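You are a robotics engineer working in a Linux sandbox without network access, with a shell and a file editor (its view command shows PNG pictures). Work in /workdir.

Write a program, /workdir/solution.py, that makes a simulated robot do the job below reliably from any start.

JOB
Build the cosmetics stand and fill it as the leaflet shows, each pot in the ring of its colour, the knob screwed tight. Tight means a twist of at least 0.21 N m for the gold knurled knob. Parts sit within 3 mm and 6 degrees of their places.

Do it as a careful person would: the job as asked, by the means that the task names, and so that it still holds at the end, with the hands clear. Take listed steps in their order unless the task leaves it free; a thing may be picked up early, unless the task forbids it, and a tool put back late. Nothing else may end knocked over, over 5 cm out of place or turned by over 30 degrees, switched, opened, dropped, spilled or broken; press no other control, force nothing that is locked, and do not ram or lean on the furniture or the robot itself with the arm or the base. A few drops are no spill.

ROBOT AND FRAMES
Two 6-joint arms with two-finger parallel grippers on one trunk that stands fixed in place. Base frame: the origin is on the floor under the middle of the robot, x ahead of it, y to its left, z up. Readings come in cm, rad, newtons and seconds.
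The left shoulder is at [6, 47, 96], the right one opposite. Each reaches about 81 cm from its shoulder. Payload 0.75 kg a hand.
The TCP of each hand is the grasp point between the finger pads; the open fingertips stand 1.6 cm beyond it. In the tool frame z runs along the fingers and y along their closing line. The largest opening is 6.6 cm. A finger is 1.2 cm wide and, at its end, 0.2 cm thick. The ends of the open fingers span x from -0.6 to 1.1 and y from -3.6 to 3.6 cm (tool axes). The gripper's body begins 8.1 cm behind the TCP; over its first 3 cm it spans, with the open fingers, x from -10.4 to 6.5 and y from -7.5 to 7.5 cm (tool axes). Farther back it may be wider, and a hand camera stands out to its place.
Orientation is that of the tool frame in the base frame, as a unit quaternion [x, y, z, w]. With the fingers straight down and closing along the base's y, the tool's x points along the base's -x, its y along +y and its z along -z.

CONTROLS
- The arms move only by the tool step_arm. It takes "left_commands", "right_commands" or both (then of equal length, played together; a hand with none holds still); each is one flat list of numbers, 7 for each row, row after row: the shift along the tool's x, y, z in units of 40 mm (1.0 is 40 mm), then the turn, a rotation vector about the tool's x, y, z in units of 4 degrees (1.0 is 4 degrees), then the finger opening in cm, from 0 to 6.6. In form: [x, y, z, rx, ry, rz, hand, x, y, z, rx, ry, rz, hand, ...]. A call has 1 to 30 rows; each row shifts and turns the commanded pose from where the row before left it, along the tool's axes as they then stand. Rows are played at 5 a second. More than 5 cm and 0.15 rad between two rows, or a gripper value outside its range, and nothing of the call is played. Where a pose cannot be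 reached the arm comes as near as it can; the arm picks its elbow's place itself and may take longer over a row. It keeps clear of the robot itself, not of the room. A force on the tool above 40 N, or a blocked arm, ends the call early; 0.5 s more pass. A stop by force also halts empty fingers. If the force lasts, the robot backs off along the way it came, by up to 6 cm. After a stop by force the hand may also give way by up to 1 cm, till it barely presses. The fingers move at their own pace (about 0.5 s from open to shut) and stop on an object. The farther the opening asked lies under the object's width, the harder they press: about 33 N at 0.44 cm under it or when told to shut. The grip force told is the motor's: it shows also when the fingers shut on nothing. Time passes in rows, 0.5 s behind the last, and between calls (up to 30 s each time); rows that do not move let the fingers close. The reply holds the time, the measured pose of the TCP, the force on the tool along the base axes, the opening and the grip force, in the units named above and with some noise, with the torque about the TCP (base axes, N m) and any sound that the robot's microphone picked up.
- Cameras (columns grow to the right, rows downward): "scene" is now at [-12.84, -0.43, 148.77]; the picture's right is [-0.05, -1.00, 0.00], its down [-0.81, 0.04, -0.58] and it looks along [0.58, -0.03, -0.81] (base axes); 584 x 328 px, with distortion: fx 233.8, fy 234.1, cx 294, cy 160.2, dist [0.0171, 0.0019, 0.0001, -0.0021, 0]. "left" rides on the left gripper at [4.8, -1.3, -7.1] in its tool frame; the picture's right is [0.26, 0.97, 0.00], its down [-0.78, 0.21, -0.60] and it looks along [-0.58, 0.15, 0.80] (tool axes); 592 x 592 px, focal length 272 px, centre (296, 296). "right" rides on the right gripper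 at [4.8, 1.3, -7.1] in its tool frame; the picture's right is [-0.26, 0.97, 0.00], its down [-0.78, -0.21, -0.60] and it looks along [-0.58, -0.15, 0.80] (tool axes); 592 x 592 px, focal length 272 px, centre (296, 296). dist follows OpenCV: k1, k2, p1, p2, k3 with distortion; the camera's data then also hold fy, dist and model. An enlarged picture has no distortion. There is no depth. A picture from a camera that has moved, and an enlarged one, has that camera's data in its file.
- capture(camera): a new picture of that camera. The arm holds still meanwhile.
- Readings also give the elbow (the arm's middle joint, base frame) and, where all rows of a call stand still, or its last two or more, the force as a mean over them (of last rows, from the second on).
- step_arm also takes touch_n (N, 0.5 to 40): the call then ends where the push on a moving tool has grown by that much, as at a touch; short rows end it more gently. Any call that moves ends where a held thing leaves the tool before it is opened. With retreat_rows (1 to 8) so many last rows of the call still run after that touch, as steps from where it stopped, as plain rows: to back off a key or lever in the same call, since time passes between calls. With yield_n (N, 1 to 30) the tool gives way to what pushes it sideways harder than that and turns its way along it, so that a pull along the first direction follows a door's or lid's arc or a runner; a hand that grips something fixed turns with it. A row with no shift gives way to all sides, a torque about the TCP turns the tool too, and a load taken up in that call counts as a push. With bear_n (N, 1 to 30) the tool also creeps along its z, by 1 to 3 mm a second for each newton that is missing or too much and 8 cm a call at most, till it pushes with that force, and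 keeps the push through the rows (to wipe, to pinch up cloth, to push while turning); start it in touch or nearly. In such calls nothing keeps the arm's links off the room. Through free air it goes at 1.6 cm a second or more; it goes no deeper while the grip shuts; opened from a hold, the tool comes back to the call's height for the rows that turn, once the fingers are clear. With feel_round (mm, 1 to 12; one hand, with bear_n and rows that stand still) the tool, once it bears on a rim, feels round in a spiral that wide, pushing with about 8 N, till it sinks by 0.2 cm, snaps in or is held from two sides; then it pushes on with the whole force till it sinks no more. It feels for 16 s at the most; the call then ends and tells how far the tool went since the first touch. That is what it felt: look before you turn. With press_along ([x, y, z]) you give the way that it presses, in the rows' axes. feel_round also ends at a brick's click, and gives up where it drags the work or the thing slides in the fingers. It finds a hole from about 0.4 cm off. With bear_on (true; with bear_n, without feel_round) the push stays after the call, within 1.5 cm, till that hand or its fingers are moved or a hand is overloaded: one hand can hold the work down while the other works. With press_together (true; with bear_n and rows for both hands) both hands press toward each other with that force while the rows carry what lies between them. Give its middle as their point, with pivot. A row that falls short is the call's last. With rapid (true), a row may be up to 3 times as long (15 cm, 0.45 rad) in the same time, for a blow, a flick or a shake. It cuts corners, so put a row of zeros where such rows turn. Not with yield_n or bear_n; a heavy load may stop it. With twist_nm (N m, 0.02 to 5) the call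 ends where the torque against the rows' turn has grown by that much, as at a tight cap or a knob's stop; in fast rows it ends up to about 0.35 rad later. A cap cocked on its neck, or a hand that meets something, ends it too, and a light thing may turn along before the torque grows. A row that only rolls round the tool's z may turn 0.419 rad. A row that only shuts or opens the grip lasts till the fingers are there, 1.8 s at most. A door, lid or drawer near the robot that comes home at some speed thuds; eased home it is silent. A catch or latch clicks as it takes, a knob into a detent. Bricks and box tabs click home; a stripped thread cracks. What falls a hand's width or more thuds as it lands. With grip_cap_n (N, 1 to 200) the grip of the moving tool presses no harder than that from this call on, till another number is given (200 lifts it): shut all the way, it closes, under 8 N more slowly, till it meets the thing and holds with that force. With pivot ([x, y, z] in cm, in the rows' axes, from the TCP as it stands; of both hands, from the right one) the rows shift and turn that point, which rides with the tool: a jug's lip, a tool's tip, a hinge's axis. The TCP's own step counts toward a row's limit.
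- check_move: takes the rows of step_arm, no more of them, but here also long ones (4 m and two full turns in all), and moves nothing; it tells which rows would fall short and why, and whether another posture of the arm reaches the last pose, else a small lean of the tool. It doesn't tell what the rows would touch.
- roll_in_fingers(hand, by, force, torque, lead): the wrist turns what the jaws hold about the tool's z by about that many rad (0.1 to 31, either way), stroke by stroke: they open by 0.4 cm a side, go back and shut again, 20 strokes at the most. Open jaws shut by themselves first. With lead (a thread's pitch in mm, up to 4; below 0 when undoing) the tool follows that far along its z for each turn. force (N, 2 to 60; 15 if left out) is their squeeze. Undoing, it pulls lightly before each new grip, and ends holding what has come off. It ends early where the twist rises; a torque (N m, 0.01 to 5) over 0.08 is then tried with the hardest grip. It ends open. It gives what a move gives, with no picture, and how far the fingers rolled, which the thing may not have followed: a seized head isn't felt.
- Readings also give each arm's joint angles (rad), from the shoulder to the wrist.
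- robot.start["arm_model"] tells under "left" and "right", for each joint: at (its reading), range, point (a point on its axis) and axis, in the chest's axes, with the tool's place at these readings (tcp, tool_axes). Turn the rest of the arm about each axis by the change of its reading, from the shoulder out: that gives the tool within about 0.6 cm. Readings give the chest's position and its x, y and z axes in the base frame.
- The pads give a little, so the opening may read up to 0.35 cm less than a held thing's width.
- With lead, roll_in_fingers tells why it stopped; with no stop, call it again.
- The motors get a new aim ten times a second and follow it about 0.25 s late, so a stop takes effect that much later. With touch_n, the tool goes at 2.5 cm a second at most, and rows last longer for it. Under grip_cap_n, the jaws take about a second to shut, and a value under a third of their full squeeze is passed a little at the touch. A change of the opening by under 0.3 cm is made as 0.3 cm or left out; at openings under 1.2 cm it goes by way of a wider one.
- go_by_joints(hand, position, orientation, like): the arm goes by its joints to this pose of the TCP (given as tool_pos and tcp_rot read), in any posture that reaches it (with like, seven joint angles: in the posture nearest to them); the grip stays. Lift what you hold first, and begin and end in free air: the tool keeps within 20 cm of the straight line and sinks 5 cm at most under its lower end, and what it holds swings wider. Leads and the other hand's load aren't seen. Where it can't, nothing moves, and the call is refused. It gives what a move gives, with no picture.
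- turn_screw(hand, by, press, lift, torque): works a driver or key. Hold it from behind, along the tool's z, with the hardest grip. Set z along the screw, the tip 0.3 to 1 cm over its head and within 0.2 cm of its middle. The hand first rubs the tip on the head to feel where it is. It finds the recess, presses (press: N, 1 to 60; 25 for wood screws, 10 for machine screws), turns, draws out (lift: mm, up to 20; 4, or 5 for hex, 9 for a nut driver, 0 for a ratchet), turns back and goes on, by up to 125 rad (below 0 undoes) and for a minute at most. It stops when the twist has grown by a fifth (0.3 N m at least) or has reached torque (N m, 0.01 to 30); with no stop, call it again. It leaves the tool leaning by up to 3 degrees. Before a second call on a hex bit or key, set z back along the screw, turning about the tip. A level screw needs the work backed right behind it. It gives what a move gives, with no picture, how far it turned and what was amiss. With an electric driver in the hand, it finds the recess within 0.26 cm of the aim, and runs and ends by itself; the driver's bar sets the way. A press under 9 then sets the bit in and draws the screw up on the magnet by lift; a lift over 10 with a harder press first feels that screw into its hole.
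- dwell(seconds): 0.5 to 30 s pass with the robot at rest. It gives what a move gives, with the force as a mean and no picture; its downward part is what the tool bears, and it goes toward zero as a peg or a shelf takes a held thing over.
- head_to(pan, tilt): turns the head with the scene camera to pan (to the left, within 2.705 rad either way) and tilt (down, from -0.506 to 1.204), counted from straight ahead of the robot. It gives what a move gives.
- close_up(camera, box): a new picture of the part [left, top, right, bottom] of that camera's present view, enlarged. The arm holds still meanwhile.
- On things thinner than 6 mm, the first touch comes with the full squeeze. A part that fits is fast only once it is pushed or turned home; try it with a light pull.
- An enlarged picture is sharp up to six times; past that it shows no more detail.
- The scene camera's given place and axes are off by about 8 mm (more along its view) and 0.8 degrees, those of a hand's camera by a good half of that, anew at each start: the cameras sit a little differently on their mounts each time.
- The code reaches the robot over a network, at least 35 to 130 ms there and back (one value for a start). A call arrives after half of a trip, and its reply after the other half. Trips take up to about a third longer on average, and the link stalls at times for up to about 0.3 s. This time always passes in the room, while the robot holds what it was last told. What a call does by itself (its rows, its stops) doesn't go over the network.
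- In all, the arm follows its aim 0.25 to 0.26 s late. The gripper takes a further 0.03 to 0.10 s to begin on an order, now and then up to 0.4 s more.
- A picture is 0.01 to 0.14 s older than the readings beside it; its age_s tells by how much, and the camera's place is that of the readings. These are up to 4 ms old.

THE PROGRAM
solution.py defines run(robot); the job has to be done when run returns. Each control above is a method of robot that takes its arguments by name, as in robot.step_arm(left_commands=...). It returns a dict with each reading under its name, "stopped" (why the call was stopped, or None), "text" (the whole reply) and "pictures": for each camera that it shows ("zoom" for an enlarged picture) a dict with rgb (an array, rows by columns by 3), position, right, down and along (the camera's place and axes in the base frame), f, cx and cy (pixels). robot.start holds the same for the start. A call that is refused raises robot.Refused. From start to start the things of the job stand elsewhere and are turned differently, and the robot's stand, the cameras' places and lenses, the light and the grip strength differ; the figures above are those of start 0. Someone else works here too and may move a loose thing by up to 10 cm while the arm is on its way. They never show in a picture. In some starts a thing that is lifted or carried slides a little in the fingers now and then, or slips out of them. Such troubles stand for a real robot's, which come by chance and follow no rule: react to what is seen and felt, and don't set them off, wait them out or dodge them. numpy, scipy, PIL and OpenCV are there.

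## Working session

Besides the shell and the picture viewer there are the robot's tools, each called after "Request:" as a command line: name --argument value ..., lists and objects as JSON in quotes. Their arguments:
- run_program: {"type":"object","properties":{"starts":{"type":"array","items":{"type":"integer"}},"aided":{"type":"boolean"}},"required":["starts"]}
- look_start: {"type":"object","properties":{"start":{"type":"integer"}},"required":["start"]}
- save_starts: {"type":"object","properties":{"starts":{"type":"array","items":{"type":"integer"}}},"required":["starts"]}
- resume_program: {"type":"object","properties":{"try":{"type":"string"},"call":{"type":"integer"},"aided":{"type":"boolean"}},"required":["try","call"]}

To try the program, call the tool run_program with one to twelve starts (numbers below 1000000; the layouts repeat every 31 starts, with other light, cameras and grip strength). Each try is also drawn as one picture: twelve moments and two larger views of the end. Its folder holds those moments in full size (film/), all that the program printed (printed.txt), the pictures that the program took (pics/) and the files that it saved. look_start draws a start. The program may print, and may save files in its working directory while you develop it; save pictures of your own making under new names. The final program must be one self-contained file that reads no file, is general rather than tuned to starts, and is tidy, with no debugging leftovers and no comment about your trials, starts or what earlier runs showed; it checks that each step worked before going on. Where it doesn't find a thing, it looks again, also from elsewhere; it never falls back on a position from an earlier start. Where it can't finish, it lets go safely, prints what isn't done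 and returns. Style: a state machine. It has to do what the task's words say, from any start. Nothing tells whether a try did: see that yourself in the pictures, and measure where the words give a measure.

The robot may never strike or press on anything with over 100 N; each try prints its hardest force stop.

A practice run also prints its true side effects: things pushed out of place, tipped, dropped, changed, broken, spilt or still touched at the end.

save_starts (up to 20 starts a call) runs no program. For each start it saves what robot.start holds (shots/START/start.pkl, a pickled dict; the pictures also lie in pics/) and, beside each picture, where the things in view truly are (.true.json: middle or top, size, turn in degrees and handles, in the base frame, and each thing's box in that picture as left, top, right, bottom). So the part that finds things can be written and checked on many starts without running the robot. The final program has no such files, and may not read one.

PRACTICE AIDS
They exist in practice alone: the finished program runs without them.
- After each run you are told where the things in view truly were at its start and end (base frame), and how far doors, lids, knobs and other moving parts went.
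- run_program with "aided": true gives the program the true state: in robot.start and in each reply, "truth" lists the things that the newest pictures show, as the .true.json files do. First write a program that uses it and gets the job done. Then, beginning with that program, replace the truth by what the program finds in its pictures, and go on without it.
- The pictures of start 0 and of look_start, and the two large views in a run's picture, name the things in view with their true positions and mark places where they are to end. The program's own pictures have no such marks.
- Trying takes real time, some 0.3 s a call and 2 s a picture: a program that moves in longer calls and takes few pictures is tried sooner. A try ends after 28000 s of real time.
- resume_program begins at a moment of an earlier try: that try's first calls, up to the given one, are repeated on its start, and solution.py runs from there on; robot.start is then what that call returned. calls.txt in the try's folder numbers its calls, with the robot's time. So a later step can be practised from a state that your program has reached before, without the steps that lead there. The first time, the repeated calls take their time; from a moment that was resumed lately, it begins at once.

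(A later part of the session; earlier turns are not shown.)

```bash
cd /workdir; cat src/h_plan.py; cat src/e_arm.py
```

```text
# ------------------------------------------------------------------ planning

@dataclass(eq=False)
class Visit:
    """How an arm takes a part up from a pose, or leaves it there."""
    arm: Arm
    grip: Grip
    place: np.ndarray     # the part's pose, turned about its axis to suit the grip
    rise: float           # the loaded hand goes this far straight up from there, or comes down by it
    back: np.ndarray      # the empty hand goes this way from there, or comes by it
    opening: float
    cost: float

    @property
    def tool(self):
        return self.place @ self.grip.tool

    @property
    def near(self):
        return shift(*self.back) @ self.tool

    @property
    def above(self):
        return shift(z=self.rise) @ self.tool


@dataclass(eq=False)
class Move:
    """A thing's way from one pose to another in one grip: onto the stand, or else onto the mat."""
    thing: Thing
    pick: Visit
    put: Visit
    onto_stand: bool

    @property
    def cost(self):
        return self.pick.grip.cost + 2 * self.thing.failures[self.pick.grip] + self.pick.cost + self.put.cost


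def cheapest(options):
    return min(filter(None, options), key=lambda option: option.cost, default=None)


def line(tool, move, spacing=2.0):
    """Poses along a straight shift."""
    return np.array([shift(*part) @ tool for part in np.linspace(0 * move, move, int(norm(move) / spacing) + 2)])


class Planner:
    """Finds grips, moves and routes in the world as it is known."""

    LEAST_GAP, GOOD_GAP, ROUTE_GAP, STAND_GAP = 0.2, 0.75, 1.5, 3.0
    APPROACH, GATE, LIFT = 7.0, 2.2, 4.0

    def __init__(self, world, arms, picks=None):
        self.world, self.arms, self.picks = world, arms, {} if picks is None else picks

    def solids(self, arm, *without):
        parked = [(Shape(other.bulk(other.park, Arm.OPEN)), np.eye(4)) for other in self.arms if other is not arm]
        return self.world.solids(without) + parked

    @staticmethod
    def gap(arm, postures, opening, solids, load=()):
        return World.clearance(np.concatenate([arm.bulk(q, opening, load) for q in postures]), solids)

    @staticmethod
    def strain(arm, tools):
        """How awkward each tool pose is: far out, with a twisted wrist or with one finger under the other."""
        q, span = arm.posture(tools), np.linalg.norm(arm.wrist(tools), axis=-1)
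        cost = 0.2 * (span - 54).clip(0) + np.abs(q) @ (0, 0, 0, 0.5, 0, 0.3) + 10 * np.abs(tools[..., 2, 1])
        return np.where(arm.reaches(tools, 0.5), cost, np.inf)

    def way_in(self, arm, grip, place, rise, solids, body, loaded):
        """The best way for the empty hand to a part (its body) and away, given the gap that the loaded hand has."""
        tool, options = place @ grip.tool, []
        for back, room in product((-tool[:3, 2], UP), (1.6, 0.8)):
            opening, tools = min(grip.width + room, Arm.OPEN), line(tool, back * self.APPROACH)
            if arm.reaches(tools).all():
                gap = min(loaded, self.gap(arm, arm.posture(tools), opening, solids + body))
                if gap > self.LEAST_GAP:
                    cost = 4 * max(self.GOOD_GAP - gap, 0)
                    options.append(Visit(arm, grip, place, rise, back * self.APPROACH, opening, cost))
                if gap > min(self.GOOD_GAP, loaded - 0.02):
                    break
        return cheapest(options)

    def visit(self, arm, thing, grip, place, rise):
        """The best way for an arm to hold a part at a place with this grip, or None."""
        places, best, solids = place @ thing.kind.turns, None, self.solids(arm, thing)
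        tools = places @ grip.tool
        strains = np.maximum(self.strain(arm, tools), self.strain(arm, shift(z=rise) @ tools))
        for k in np.argsort(strains):
            if strains[k] >= (best.cost - 0.2 if best else np.inf):
                break
            loaded = self.gap(arm, arm.posture(line(tools[k], UP * rise)), grip.width, solids)
            if loaded > self.LEAST_GAP:
                option = self.way_in(arm, grip, places[k], rise, solids, [(thing.kind.shape, places[k])], loaded)
                if option:
                    option.cost += strains[k]
                    best = cheapest([best, option])
        return best

    def pick(self, arm, thing, grip):
        if (arm, thing, grip) not in self.picks:
            clear = MAT + thing.kind.guides[0].top + self.GATE - thing.pose[2, 3]
            rise = max(clear, self.LIFT) if thing in self.world.strays else self.LIFT
            self.picks[arm, thing, grip] = self.visit(arm, thing, grip, thing.pose, rise)
        return self.picks[arm, thing, grip]

    def put(self, arm, thing, grip, seat):
        """The best way to a seat on the stand; the knob needs an upright tool to be turned."""
        if thing.kind is KNOB and lean_of(grip.tool) < 172 * DEG:
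            return None
        place = shift(z=thing.kind.drop) @ self.world.foot.pose @ seat
        return self.visit(arm, thing, grip, place, thing.kind.depth - thing.kind.drop + self.GATE)

    def move(self, thing, put, onto_stand):
        """The best move of a thing, given what finds the way to its goal for an arm and a grip."""
        best = None
        for grip, arm in product(thing.kind.grips, self.arms):
            if not best or grip.cost < best.cost - 1:
                pick = self.pick(arm, thing, grip)
                goal = pick and put(arm, grip)
                if goal:
                    best = cheapest([best, Move(thing, pick, goal, onto_stand)])
        return best

    def onto_stand(self, things):
        """For each free seat that can be served, the best move of one of the things to it."""
        moves = []
        for kind in dict.fromkeys(thing.kind for thing in things):
            alike = [thing for thing in things if thing.kind is kind]
            for seat in self.world.seats(kind):
                put = cache(lambda arm, grip: self.put(arm, alike[0], grip, seat))
                moves.append(cheapest(self.move(thing, put, True) for thing in alike))
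        return list(filter(None, moves))

    # ---- moving the stand

    def distances(self, spots):
        return np.array([np.linalg.norm((spots - arm.base[:3, 3])[:, :2], axis=1) for arm in self.arms])

    def room(self, spots, *without):
        """How much room the stand would have all round at these places."""
        return np.linalg.norm((spots[:, None] - self.world.clutter(*without))[..., :2], axis=2).min(1) - FOOT.radius

    def open_spots(self, *without):
        """The places to which the stand can go straight, and what speaks against each."""
        here, world = self.world.foot.pose[:3, 3], self.world
        grid = level_grid(np.arange(-9, 7.6, 1.5), np.arange(-30, 30.1, 1.5), 0).reshape(-1, 3)
        spots = np.r_[[here], apply(world.mat, grid)]
        points = (world.clutter(*without) - here)[:, :2]
        ways = (spots - here)[:, None, :2]
        along = ((points * ways).sum(2) / ((ways ** 2).sum(2) + 1e-9)).clip(0, 1)
        gaps = np.linalg.norm(points - along[..., None] * ways, axis=2)
        spots = spots[(gaps > np.minimum(FOOT.radius + 1.5, np.linalg.norm(points, axis=1) - 0.05)).all(1)]
        return spots, 0.05 * np.linalg.norm(spots - here, axis=1) - self.room(spots, *without).clip(max=self.STAND_GAP)

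    def stand_spots(self, *without):
        """Of the open places for the stand: the best for both arms, and the best for each."""
        spots, toll = self.open_spots(*without)
        far = self.distances(spots)
        return [spots[np.argmin(cost + toll)] for cost in (far.max(0).clip(56), *np.abs(far - 48.5))]

    def side_spots(self):
        """The open places that lie nearest to some points all round the stand."""
        spots, toll = self.open_spots()
        around = self.world.foot.pose[:3, 3] + [turn[:3, 0] * radius for turn in TURNS[::3] for radius in (4, 9)]
        return [spots[np.argmin(np.linalg.norm(spots - point, axis=1) + toll)] for point in around]

    def roomy_spot(self):
        """A place close to the stand's own at which it has room all round, and stays well on the mat."""
        moves = level_grid(np.arange(-1.2, 1.3, 0.6), np.arange(-1.2, 1.3, 0.6), 0).reshape(-1, 3)
        spots = self.world.foot.pose[:3, 3] + moves
        over_edge = np.array([self.world.off_mat(spot)[0] + 6 for spot in spots]).clip(0)
        return spots[np.argmin(0.4 * np.linalg.norm(moves, axis=1) + over_edge - self.room(spots).clip(max=self.STAND_GAP))]

    def stand_move(self, options, rise):
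        """The first free one of some moves of the stand, each an arm, a grip and the places along the way."""
        foot = self.world.foot
        for arm, grip, places in [] if self.world.strays else options:
            room, solids = self.room(places[:, :3, 3]), self.solids(arm, foot)
            if room.min() > min(1.2, room[0] - 0.1):
                loaded = self.gap(arm, arm.posture(places @ grip.tool), grip.width, solids)
                ends = [self.way_in(arm, grip, place, rise, solids, self.world.with_foot_at(
                    place @ inverse(places[0]) @ foot.pose).things(self.world.loose), loaded) for place in places[[0, -1]]]
                if all(ends):
                    return Move(foot, *ends, False)
        return None

    def haul(self, goal, lifters=()):
        """A move of the stand by its post; an arm that is not a lifter carries it by its waist and its wrist alone."""
        ends, options = np.array([self.world.foot.pose, goal]), []
        rise, spare = (3.4, 0.5) if self.world.is_light else (1.9, 2.5)
        turns = np.array([spin(a * DEG) for a in range(0, 360, 4)])
        for grip, arm in product(FOOT.grips, self.arms):
            tools = shift(z=rise) @ ends[:, None] @ turns @ grip.tool
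            stretch = 0.0 if arm in lifters else np.ptp(np.linalg.norm(arm.wrist(tools), axis=-1), axis=0)
            cost = grip.cost + 2 * self.world.foot.failures[grip] + self.strain(arm, tools).max(0) + 2 * stretch
            cost[(stretch > 0.6) | ~arm.reaches(tools, spare).all(0)] = np.inf
            for k in np.argsort(cost)[:3]:
                if cost[k] < np.inf:
                    path = np.array([arm.arc(*tools[:, k], share) for share in np.linspace(0, 1, 11)])
                    if arm.reaches(path, 0.5).all() and np.abs(np.diff(arm.posture(path), axis=0)).max() < 0.8:
                        options.append((cost[k], arm, grip, shift(z=-rise) @ path @ inverse(grip.tool)))
        return self.stand_move((option[1:] for option in sorted(options, key=lambda option: option[0])), rise)

    def swings(self, goal):
        """The poses on the way to a goal to which a turn of one arm's waist brings the stand."""
        here = self.world.foot.pose[:3, 3]
        for share, arm in product((1, 0.6), self.arms):
            waist = arm.base[:3, 3]
            spot = waist + rot_z(share * (bearing(goal[:3, 3] - waist) - bearing(here - waist))) @ (here - waist)
            if norm(spot - goal[:3, 3]) < norm(here - goal[:3, 3]) - 1:
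                yield pose(goal[:3, :3], spot)

    def push(self, goal):
        """A move of the stand by a push on its rim."""
        here = self.world.foot.pose
        way = (goal - here)[:3, 3]
        path = line(here @ spin(bearing(way) - yaw_of(here)), way)
        options = [(grip.cost + 2 * self.world.foot.failures[grip] + self.strain(arm, path @ grip.tool).max(),
                    arm, grip, path) for grip, arm in product(PUSHES, self.arms)]
        return self.stand_move((option[1:] for option in sorted(options, key=lambda option: option[0])
                                if option[0] < np.inf), 0)

    def toward(self, goal):
        """A move of the stand to a pose, or else part of the way there; a heavy stand is first turned, then pushed."""
        here = self.world.foot.pose
        goals = [blend(here, goal, share) for share in (1, 0.8, 0.65, 0.5, 0.4, 0.3)]
        if self.world.is_light:
            far = self.distances(here[None, :3, 3])[:, 0]
            lifters = [arm for arm, distance in zip(self.arms, far) if distance < 70 - 2.5 * self.world.load]
            moves = chain((self.haul(goal, lifters) for goal in chain(goals, self.swings(goal))),
                          (self.haul(goal, self.arms) for goal in goals if len(lifters) < 2))
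        elif apart(here, goal)[1] > 0.1:
            moves = (self.haul(pose(goal[:3, :3], spot)) for goal, spot in product(goals, (self.roomy_spot(), here[:3, 3])))
        else:
            moves = map(self.push, goals)
        return next(filter(None, moves), None)

    def gain(self, *without):
        """How much nearer to the farther arm the stand could come, if some things were not in its way."""
        now, then = self.distances(np.array([self.world.foot.pose[:3, 3], self.stand_spots(*without)[0]])).max(0)
        return now - then

    def forward(self, things):
        """Moves that bring the stand to where both arms reach it best, or clear its way there."""
        world = self.world
        if self.gain() > 2.5:
            yield self.toward(pose(world.foot.pose[:3, :3], self.stand_spots()[0]))
        if self.gain(*world.loose) > 2.5:
            spot = self.stand_spots(*world.loose)[0]
            blocking = [t for t in world.loose if t.pose is not None and t.kind not in (DIVIDER, WASHER)
                        and norm((t.pose[:3, 3] - spot)[:2]) < FOOT.radius + 1.5 + t.kind.radius]
            yield cheapest(self.onto_stand([thing for thing in things if thing in blocking]))
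            for thing in blocking if world.seated(COLUMN) else []:
                yield self.aside(thing, lambda then: norm(thing.pose[:3, 3] - spot) > FOOT.radius + 4 + thing.kind.radius)

    def other_stand(self, worth, spots, turns=(0,)):
        """A move of the stand toward the pose that is worth the most to a planner that sees it there, if anything."""
        here, options = self.world.foot.pose, []
        places = [(spot, turns, 0.3) for spot in np.unique(spots, axis=0) if norm(spot - here[:3, 3]) > 2]
        for spot, angles, toll in [(self.roomy_spot(), list(filter(None, turns)), 0.0)] + places:
            picks = {}
            for turn in angles:
                goal = pose(rot_z(turn) @ here[:3, :3], spot)
                value = worth(Planner(self.world.with_foot_at(goal), self.arms, picks))
                if value > 0:
                    options.append((0.3 * abs(turn) + 0.01 * apart(here, goal)[0] + toll - value, goal))
        return next(filter(None, (self.toward(goal) for _, goal in sorted(options, key=lambda option: option[0]))), None)

    # ---- setting a part down elsewhere

    def rests(self, thing, may_lie):
        """Free poses on the mat or before it, well within an arm's reach: upright, or lying with the top not toward that arm."""
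        world, kind = self.world, thing.kind
        size = max(kind.radius, kind.height / 2 * may_lie)
        edge = MAT_HALF - max(kind.radius, kind.height / 2) - 1
< truncated lines 282-430 >
...                          for half in [np.interp(z, (-6, -5, 1.6), (2.0, 2.7, 0.6)) - r]
                                for x in np.linspace(-half, half, 4 if z > -2.5 else 3)])
        self.palm = np.array([(x, y, -9.3, 1.7) for x in (-1.2, 1.2) for y in np.linspace(-6.2, 6.2, 7)]
                             + [(-1.4, y, -12.0, 3.1) for y in (-1.5, 1.5)]
                             + [(x, y, -12.3, 2.6) for x in (-5.5, -7.5, -9.5) for y in (-1, 1)]
                             + [(3.5, -1.4 * hand, -9.0, 1.5), (5.4, -1.45 * hand, -7.9, 1.8), (0, 0, -16, 3.8)])

    def chain(self, q):
        """The tool's pose, and the places of wrist and elbow."""
        waist = self.base[:3, :3] @ rot_z(q[0])
        elbow = self.base[:3, 3] + waist @ rot_y(q[1] + self.CRANK)[:, 2] * self.UPPER
        fore = waist @ rot_y(q[1] + q[2])
        wrist = elbow + fore[:, 2] * self.FORE
        rot = fore @ rot_z(q[3]) @ rot_y(q[4]) @ rot_z(q[5])
        return pose(rot, wrist + rot[:, 2] * self.HAND), wrist, elbow

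    def tool(self, q):
        return self.chain(q)[0]

    def wrist(self, tools):
        """The wrist's place, counted from the shoulder."""
        return (tools[..., :3, 3] - tools[..., :3, 2] * self.HAND - self.base[:3, 3]) @ self.base[:3, :3]

    def posture(self, tools):
        """The joint angles for each tool pose, with the wrist bent forward."""
        w = self.wrist(tools)
        span = np.linalg.norm(w, axis=-1)
        waist = np.arctan2(w[..., 1], w[..., 0])
        bend = np.arccos(np.clip((span ** 2 - self.UPPER ** 2 - self.FORE ** 2) / (2 * self.UPPER * self.FORE), -1, 1))
        upper = np.arccos(w[..., 2] / span) - np.arctan2(self.FORE * np.sin(bend), self.UPPER + self.FORE * np.cos(bend))
        cw, sw, cp, sp = np.cos(waist), np.sin(waist), np.cos(upper + bend), np.sin(upper + bend)
        fore = np.stack([np.stack(axis, -1) for axis in
                         ((cw * cp, sw * cp, -sp), (-sw, cw, 0 * sw), (cw * sp, sw * sp, cp))], -2)
        r = fore @ self.base[:3, :3].T @ tools[..., :3, :3]
        return np.stack([waist, upper - self.CRANK, bend + self.CRANK, np.arctan2(r[..., 1, 2], r[..., 0, 2]),
                         np.arccos(np.clip(r[..., 2, 2], -1, 1)), np.arctan2(r[..., 2, 1], -r[..., 2, 0])], -1)

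    def arc(self, start, end, share):
        """A tool pose on the way between two, with the wrist on a smooth curve round the waist's axis."""
        (xa, ya, za), (xb, yb, zb) = self.wrist(start), self.wrist(end)
        flat, rot = complex(xa, ya) ** (1 - share) * complex(xb, yb) ** share, blend(start, end, share)[:3, :3]
        return pose(rot, apply(self.base, (flat.real, flat.imag, za + share * (zb - za))) + rot[:, 2] * self.HAND)

    def reaches(self, tools, spare=0.0):
        q = self.posture(tools)
        within = ((q > self.LOW + 0.1 * spare) & (q < self.HIGH - 0.1 * spare)).all(-1)
        return within & (np.linalg.norm(self.wrist(tools), axis=-1) < self.REACH - spare)

    def fingers(self, opening):
        """Balls (middle and radius) that fill the fingers, in the tool's frame."""
        one = self.finger + (0, opening / 2, 0, 0)
        return np.r_[one, one * (1, -1, 1, 1)]

    def bulk(self, q, opening, load=()):
        """Balls that fill the forearm, the gripper and its load, in the base frame."""
        tool, wrist, elbow = self.chain(q)
        hand = np.r_[self.fingers(opening), self.palm, np.reshape(load, (-1, 4))]
        fore = np.c_[np.linspace(wrist, elbow, 6), np.full(6, 4.3)]
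        return np.r_[np.c_[apply(tool, hand[:, :3]), hand[:, 3]], fore]


class Arm(Linkage):
    """One arm with its gripper and camera. Poses are true ones; `read` is the arm as its motors tell it."""

    OPEN, EMPTY = 6.6, 0.15
    SAG = np.array([0, 0.015, 0.010, 0, 0, 0])
    BACK_OFF = np.array([0.009, 0.032, 0.018, 0, 0, 0])
    STROKE = 2.7          # how far the last joint turns either way
    SLACK = 1.0           # how far the command has to rise before a hand that came down follows

    def __init__(self, robot, side, chest):
        super().__init__(1 if side == "left" else -1, chest)
        self.robot, self.side, self.read = robot, side, Linkage(self.hand, chest)
        self.offsets, self.mount_error, self.mount, self.lens = np.zeros(6), np.eye(4), None, None
        self.take_readings(robot.start)
        self.aim, self.opening = self.read_pose, self.OPEN
        self.park = self.posture(pose(rot_y(np.pi), (24, 39 * self.hand, 109)))

    def take_readings(self, reply):
        turn, place, self.width, torque = (reply[f"{self.side}_{name}"]
                                           for name in ("tcp_rot", "tool_pos", "gripper_width", "wrist_torque"))
        self.read_pose = pose(Rotation.from_quat(turn).as_matrix(), place)
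        self.twist = -self.read_pose[:3, 2] @ torque

    def find_mount(self):
        """Notes where the readings put the camera on the resting hand."""
        self.call("dwell", seconds=1.0)
        before = self.read_pose
        self.lens = self.robot.capture(camera=self.side)["pictures"][self.side]
        self.call("dwell", seconds=0.5)
        self.mount = inverse(blend(before, self.read_pose, 0.5)) @ camera_pose(self.lens)

    @property
    def joints(self):
        return self.read.posture(self.read_pose) + self.offsets

    @property
    def pose(self):
        return self.tool(self.joints)

    def aim_for(self, true):
        """The command for a true pose, if the joints give way as they do now."""
        return self.read.tool(self.posture(true) - self.joints + self.read.posture(self.aim))

    def as_read(self, move):
        return self.read_pose[:3, :3] @ self.pose[:3, :3].T @ move

    def screen(self):
        """The fingers, as they hide things from the hand's own camera."""
        return Shape(self.fingers(self.width)), self.pose

    def look(self, points=None, margin=0.0):
        """A view of the hand's camera: the whole picture, or enlarged round some points."""
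        box = None
        if points is not None:
            local = apply(inverse(self.pose @ self.mount_error @ self.mount), points)
            depth = np.maximum(local[:, 2:], 2.0)
            pixels = self.lens["f"] * local[:, :2] / depth + (self.lens["cx"], self.lens["cy"])
            whole = self.lens["rgb"].shape[0]
            size = max(np.ptp(pixels, axis=0).max() + 2 * margin * self.lens["f"] / depth.min(), whole / 4)
            if size < 0.85 * whole:
                corner = ((pixels.min(0) + pixels.max(0) - size) / 2).clip(0, whole - size - 0.1)
                box = np.r_[corner, corner + size].round(1).tolist()
        if box:
            view = View(self.robot.close_up(camera=self.side, box=box)["pictures"]["zoom"])
        else:
            view = View(self.robot.capture(camera=self.side)["pictures"][self.side])
        self.read_pose = view.pose @ inverse(self.mount)
        view.pose = self.pose @ self.mount_error @ self.mount
        return view

    def call(self, control, **arguments):
        try:
            reply = getattr(self.robot, control)(**arguments)
        except self.robot.Refused as refusal:
            self.aim = self.read_pose
            raise Trouble(f"the {self.side} arm refused a move: {refusal}")
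        self.take_readings(reply)
        return reply

    def play(self, aims, **options):
        """Steps the command through these poses, one row each."""
        for first in range(0, len(aims), 30):
            rows = []
            for aim in aims[first:first + 30]:
                step = inverse(self.aim) @ aim
                move, turn = (step[:3, 3] / 4).round(3), (vector_of(step[:3, :3]) / (4 * DEG)).round(3)
                self.aim = self.aim @ pose(rot_of(turn * 4 * DEG), move * 4)
                rows += [*move.tolist(), *turn.tolist(), float(self.opening)]
            reply = self.call("step_arm", **{f"{self.side}_commands": rows}, **options)
            if reply["stopped"]:
                self.aim = self.read_pose
                raise Trouble(f"the {self.side} arm stopped: {reply['stopped']}")

    @staticmethod
    def paced(path, shift_step, turn_step):
        """Poses along a path (a function of the share of the way), at most these steps apart, easing in and out."""
        shares = np.linspace(0, 1, 25)
        poses = [path(share) for share in shares]
        steps = np.array([step_between(a, b, a[:3, 3]) for a, b in zip(poses, poses[1:])])
        sizes = np.maximum(np.linalg.norm(steps[:, :3], axis=1) / shift_step, np.linalg.norm(steps[:, 3:], axis=1) / turn_step)
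        way = np.r_[0, np.cumsum(sizes + 1e-6)]
        speeds = np.ones(int(way[-1]) + (3 if way[-1] > 2 else 1))
        if len(speeds) > 3:
            speeds[[0, 1, -2, -1]] = 0.3, 0.7, 0.7, 0.3
        return [path(share) for share in np.interp(np.cumsum(speeds) / speeds.sum() * way[-1], way, shares)]

    def travel(self, postures):
        """Goes through these postures, with all joints moving evenly between them."""
        aims, here = [], self.read.posture(self.aim)
        for q in postures:
            there = q - self.offsets - self.SAG
            aims += self.paced(lambda share: self.read.tool(here + share * (there - here)), 4.4, 0.13)
            here = there
        self.play(aims)
        if norm(self.pose[:3, 3] - self.tool(postures[-1])[:3, 3]) > 4:
            self.aim = self.read_pose
            raise Trouble(f"the {self.side} arm fell short")

    def glide(self, *moves, step=1.5, **options):
        """Shifts the tool along straight lines."""
        aims = [self.aim]
        for move in map(self.as_read, moves):
            start = aims[-1]
            aims += self.paced(lambda share: shift(*move * share) @ start, step, 1.0)
        self.play(aims[1:], **options)

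    def draw(self, move, step=1.0):
        """Shifts the tool by at least about this much, however far its command lies the other way."""
        way, goal = unit(move), self.pose[:3, 3] + move
        for _ in range(5):
            short = (goal - self.pose[:3, 3]) @ way
            if short > 0.3:
                self.glide(way * (short + 0.6 * self.SLACK), step=step)

    def steer(self, target, step):
        """Moves and turns the tool along an arc to a pose."""
        start = self.pose
        self.play(self.paced(lambda share: self.aim_for(self.arc(start, target, share)), step, 0.05 * step))

    def settle(self, frame, target, play, onward=-UP, rounds=6):
        """Brings a frame that rides with the tool to a target pose, and tells whether it is within the play.

        The joints stick, so each try comes from the same side, the one from which the tool is to go onward.
        """
        tool = target @ inverse(frame)
        turns_back = self.posture(shift(*onward) @ tool) - self.posture(tool) < (-0.001, -np.inf, -0.003, 0, 0, 0)
        back_off = np.where(turns_back, -self.BACK_OFF, self.BACK_OFF)
        for done in range(rounds + 1):
            here = self.pose @ frame
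            miss = step_between(here, target, here[:3, 3])
            square = norm(miss[3:]) < 0.6 * DEG or done > 2
            near = norm(miss[:3] @ target[:3, :3] / play) < 1
            if done == rounds or done and square and near:
                return near
            if square:
                aim = shift(*self.as_read(miss[:3]) * (0.75 if done > 1 else 1)) @ self.aim
            else:
                aim = self.aim_for(tool)
            q = self.read.posture(aim)
            back = shift(*self.read.chain(q - back_off)[1] - self.read.chain(q)[1]) @ aim
            start = self.aim
            away = self.paced(lambda share: blend(start, back, share), 2.0, 0.08)
            self.play([*(away if len(away) > 1 else [blend(start, back, 0.5), back]), blend(back, aim, 0.5), aim, aim])

    def tries(self, aims, **options):
        """Plays rows that may well end early, and tells whether they run to their end."""
        before = self.read_pose
        try:
            self.play(aims, **options)
        except Trouble:
            return False
        if "bear_n" in options:
            self.aim = shift(*(self.read_pose - before)[:3, 3]) @ self.aim
        return True

    def feel(self, width, force):
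        """Presses what the hand holds down, and feels round for a hole in a spiral of this width in mm."""
        self.tries([self.aim] * 2, bear_n=force, feel_round=width, press_along=(-self.pose[2, :3]).round(3).tolist())

    def roll(self, angle, pace=0.41, **options):
        """Turns the last joint to an angle, and tells whether it gets there."""
        turn = angle - self.read.posture(self.aim)[5]
        return self.tries([self.aim @ spin(a) for a in np.linspace(0, turn, int(abs(turn) / pace) + 2)[1:]], **options)

    def grip(self, opening, **options):
        self.opening = opening
        self.play([self.aim], **options)

    def swing(self, q):
        """Goes by the joints to a posture."""
        aim = self.read.tool(q)
        signs = np.array([-self.hand, 1, 1, -self.hand, 1, -self.hand])
        reply = self.call("go_by_joints", hand=self.side, position=aim[:3, 3].tolist(),
                          orientation=Rotation.from_matrix(aim[:3, :3]).as_quat().tolist(),
                          like=np.insert(q * signs, 2, 0).tolist())
        self.aim = self.read_pose if reply["stopped"] else aim
        if reply["stopped"]:
            raise Trouble(f"the {self.side} arm stopped: {reply['stopped']}")

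    def stow(self):
        """Goes to the parking posture without knowing the room: folded close when it starts on the outer side."""
        q = self.joints
        if q[0] * self.hand > -0.1:
            folded = np.array([q[0], -0.87, 1.9, 0, 1.95, np.pi / 2 * self.hand])
            self.swing(folded)
            self.swing(np.r_[self.park[0], folded[1:]])
        elif self.pose[2, 3] < self.tool(self.park)[2, 3] - 3:
            self.swing(np.minimum(q + (0, -0.22, 0, 0, 0.22, 0), self.HIGH))
        self.swing(self.park)


class Head:
    """The scene camera, which stays turned to the table."""

    def __init__(self, robot, pan):
        self.robot, self.correction = robot, np.eye(4)
        robot.head_to(pan=pan, tilt=0.9)
        self.whole = View(robot.capture(camera="scene")["pictures"]["scene"])

    def look(self, points, columns=1, rows=1):
        """A view round some points, stitched from enlarged pictures."""
        pixels = self.whole.project(apply(inverse(self.correction), points))[0]
        low, high = pixels.min(0).clip(0, self.whole.size - 20), pixels.max(0).clip(20, self.whole.size)
        tile, tiles = (high - low) / (columns, rows), []
        for at in np.ndindex(columns, rows):
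            box = np.r_[(low + tile * at - 3).clip(0), np.minimum(low + tile * at + tile + 3, self.whole.size)]
            tiles.append(self.robot.close_up(camera="scene", box=box.tolist())["pictures"]["zoom"])
        view = View(stitched(tiles))
        view.pose = self.correction @ view.pose
        return view
```

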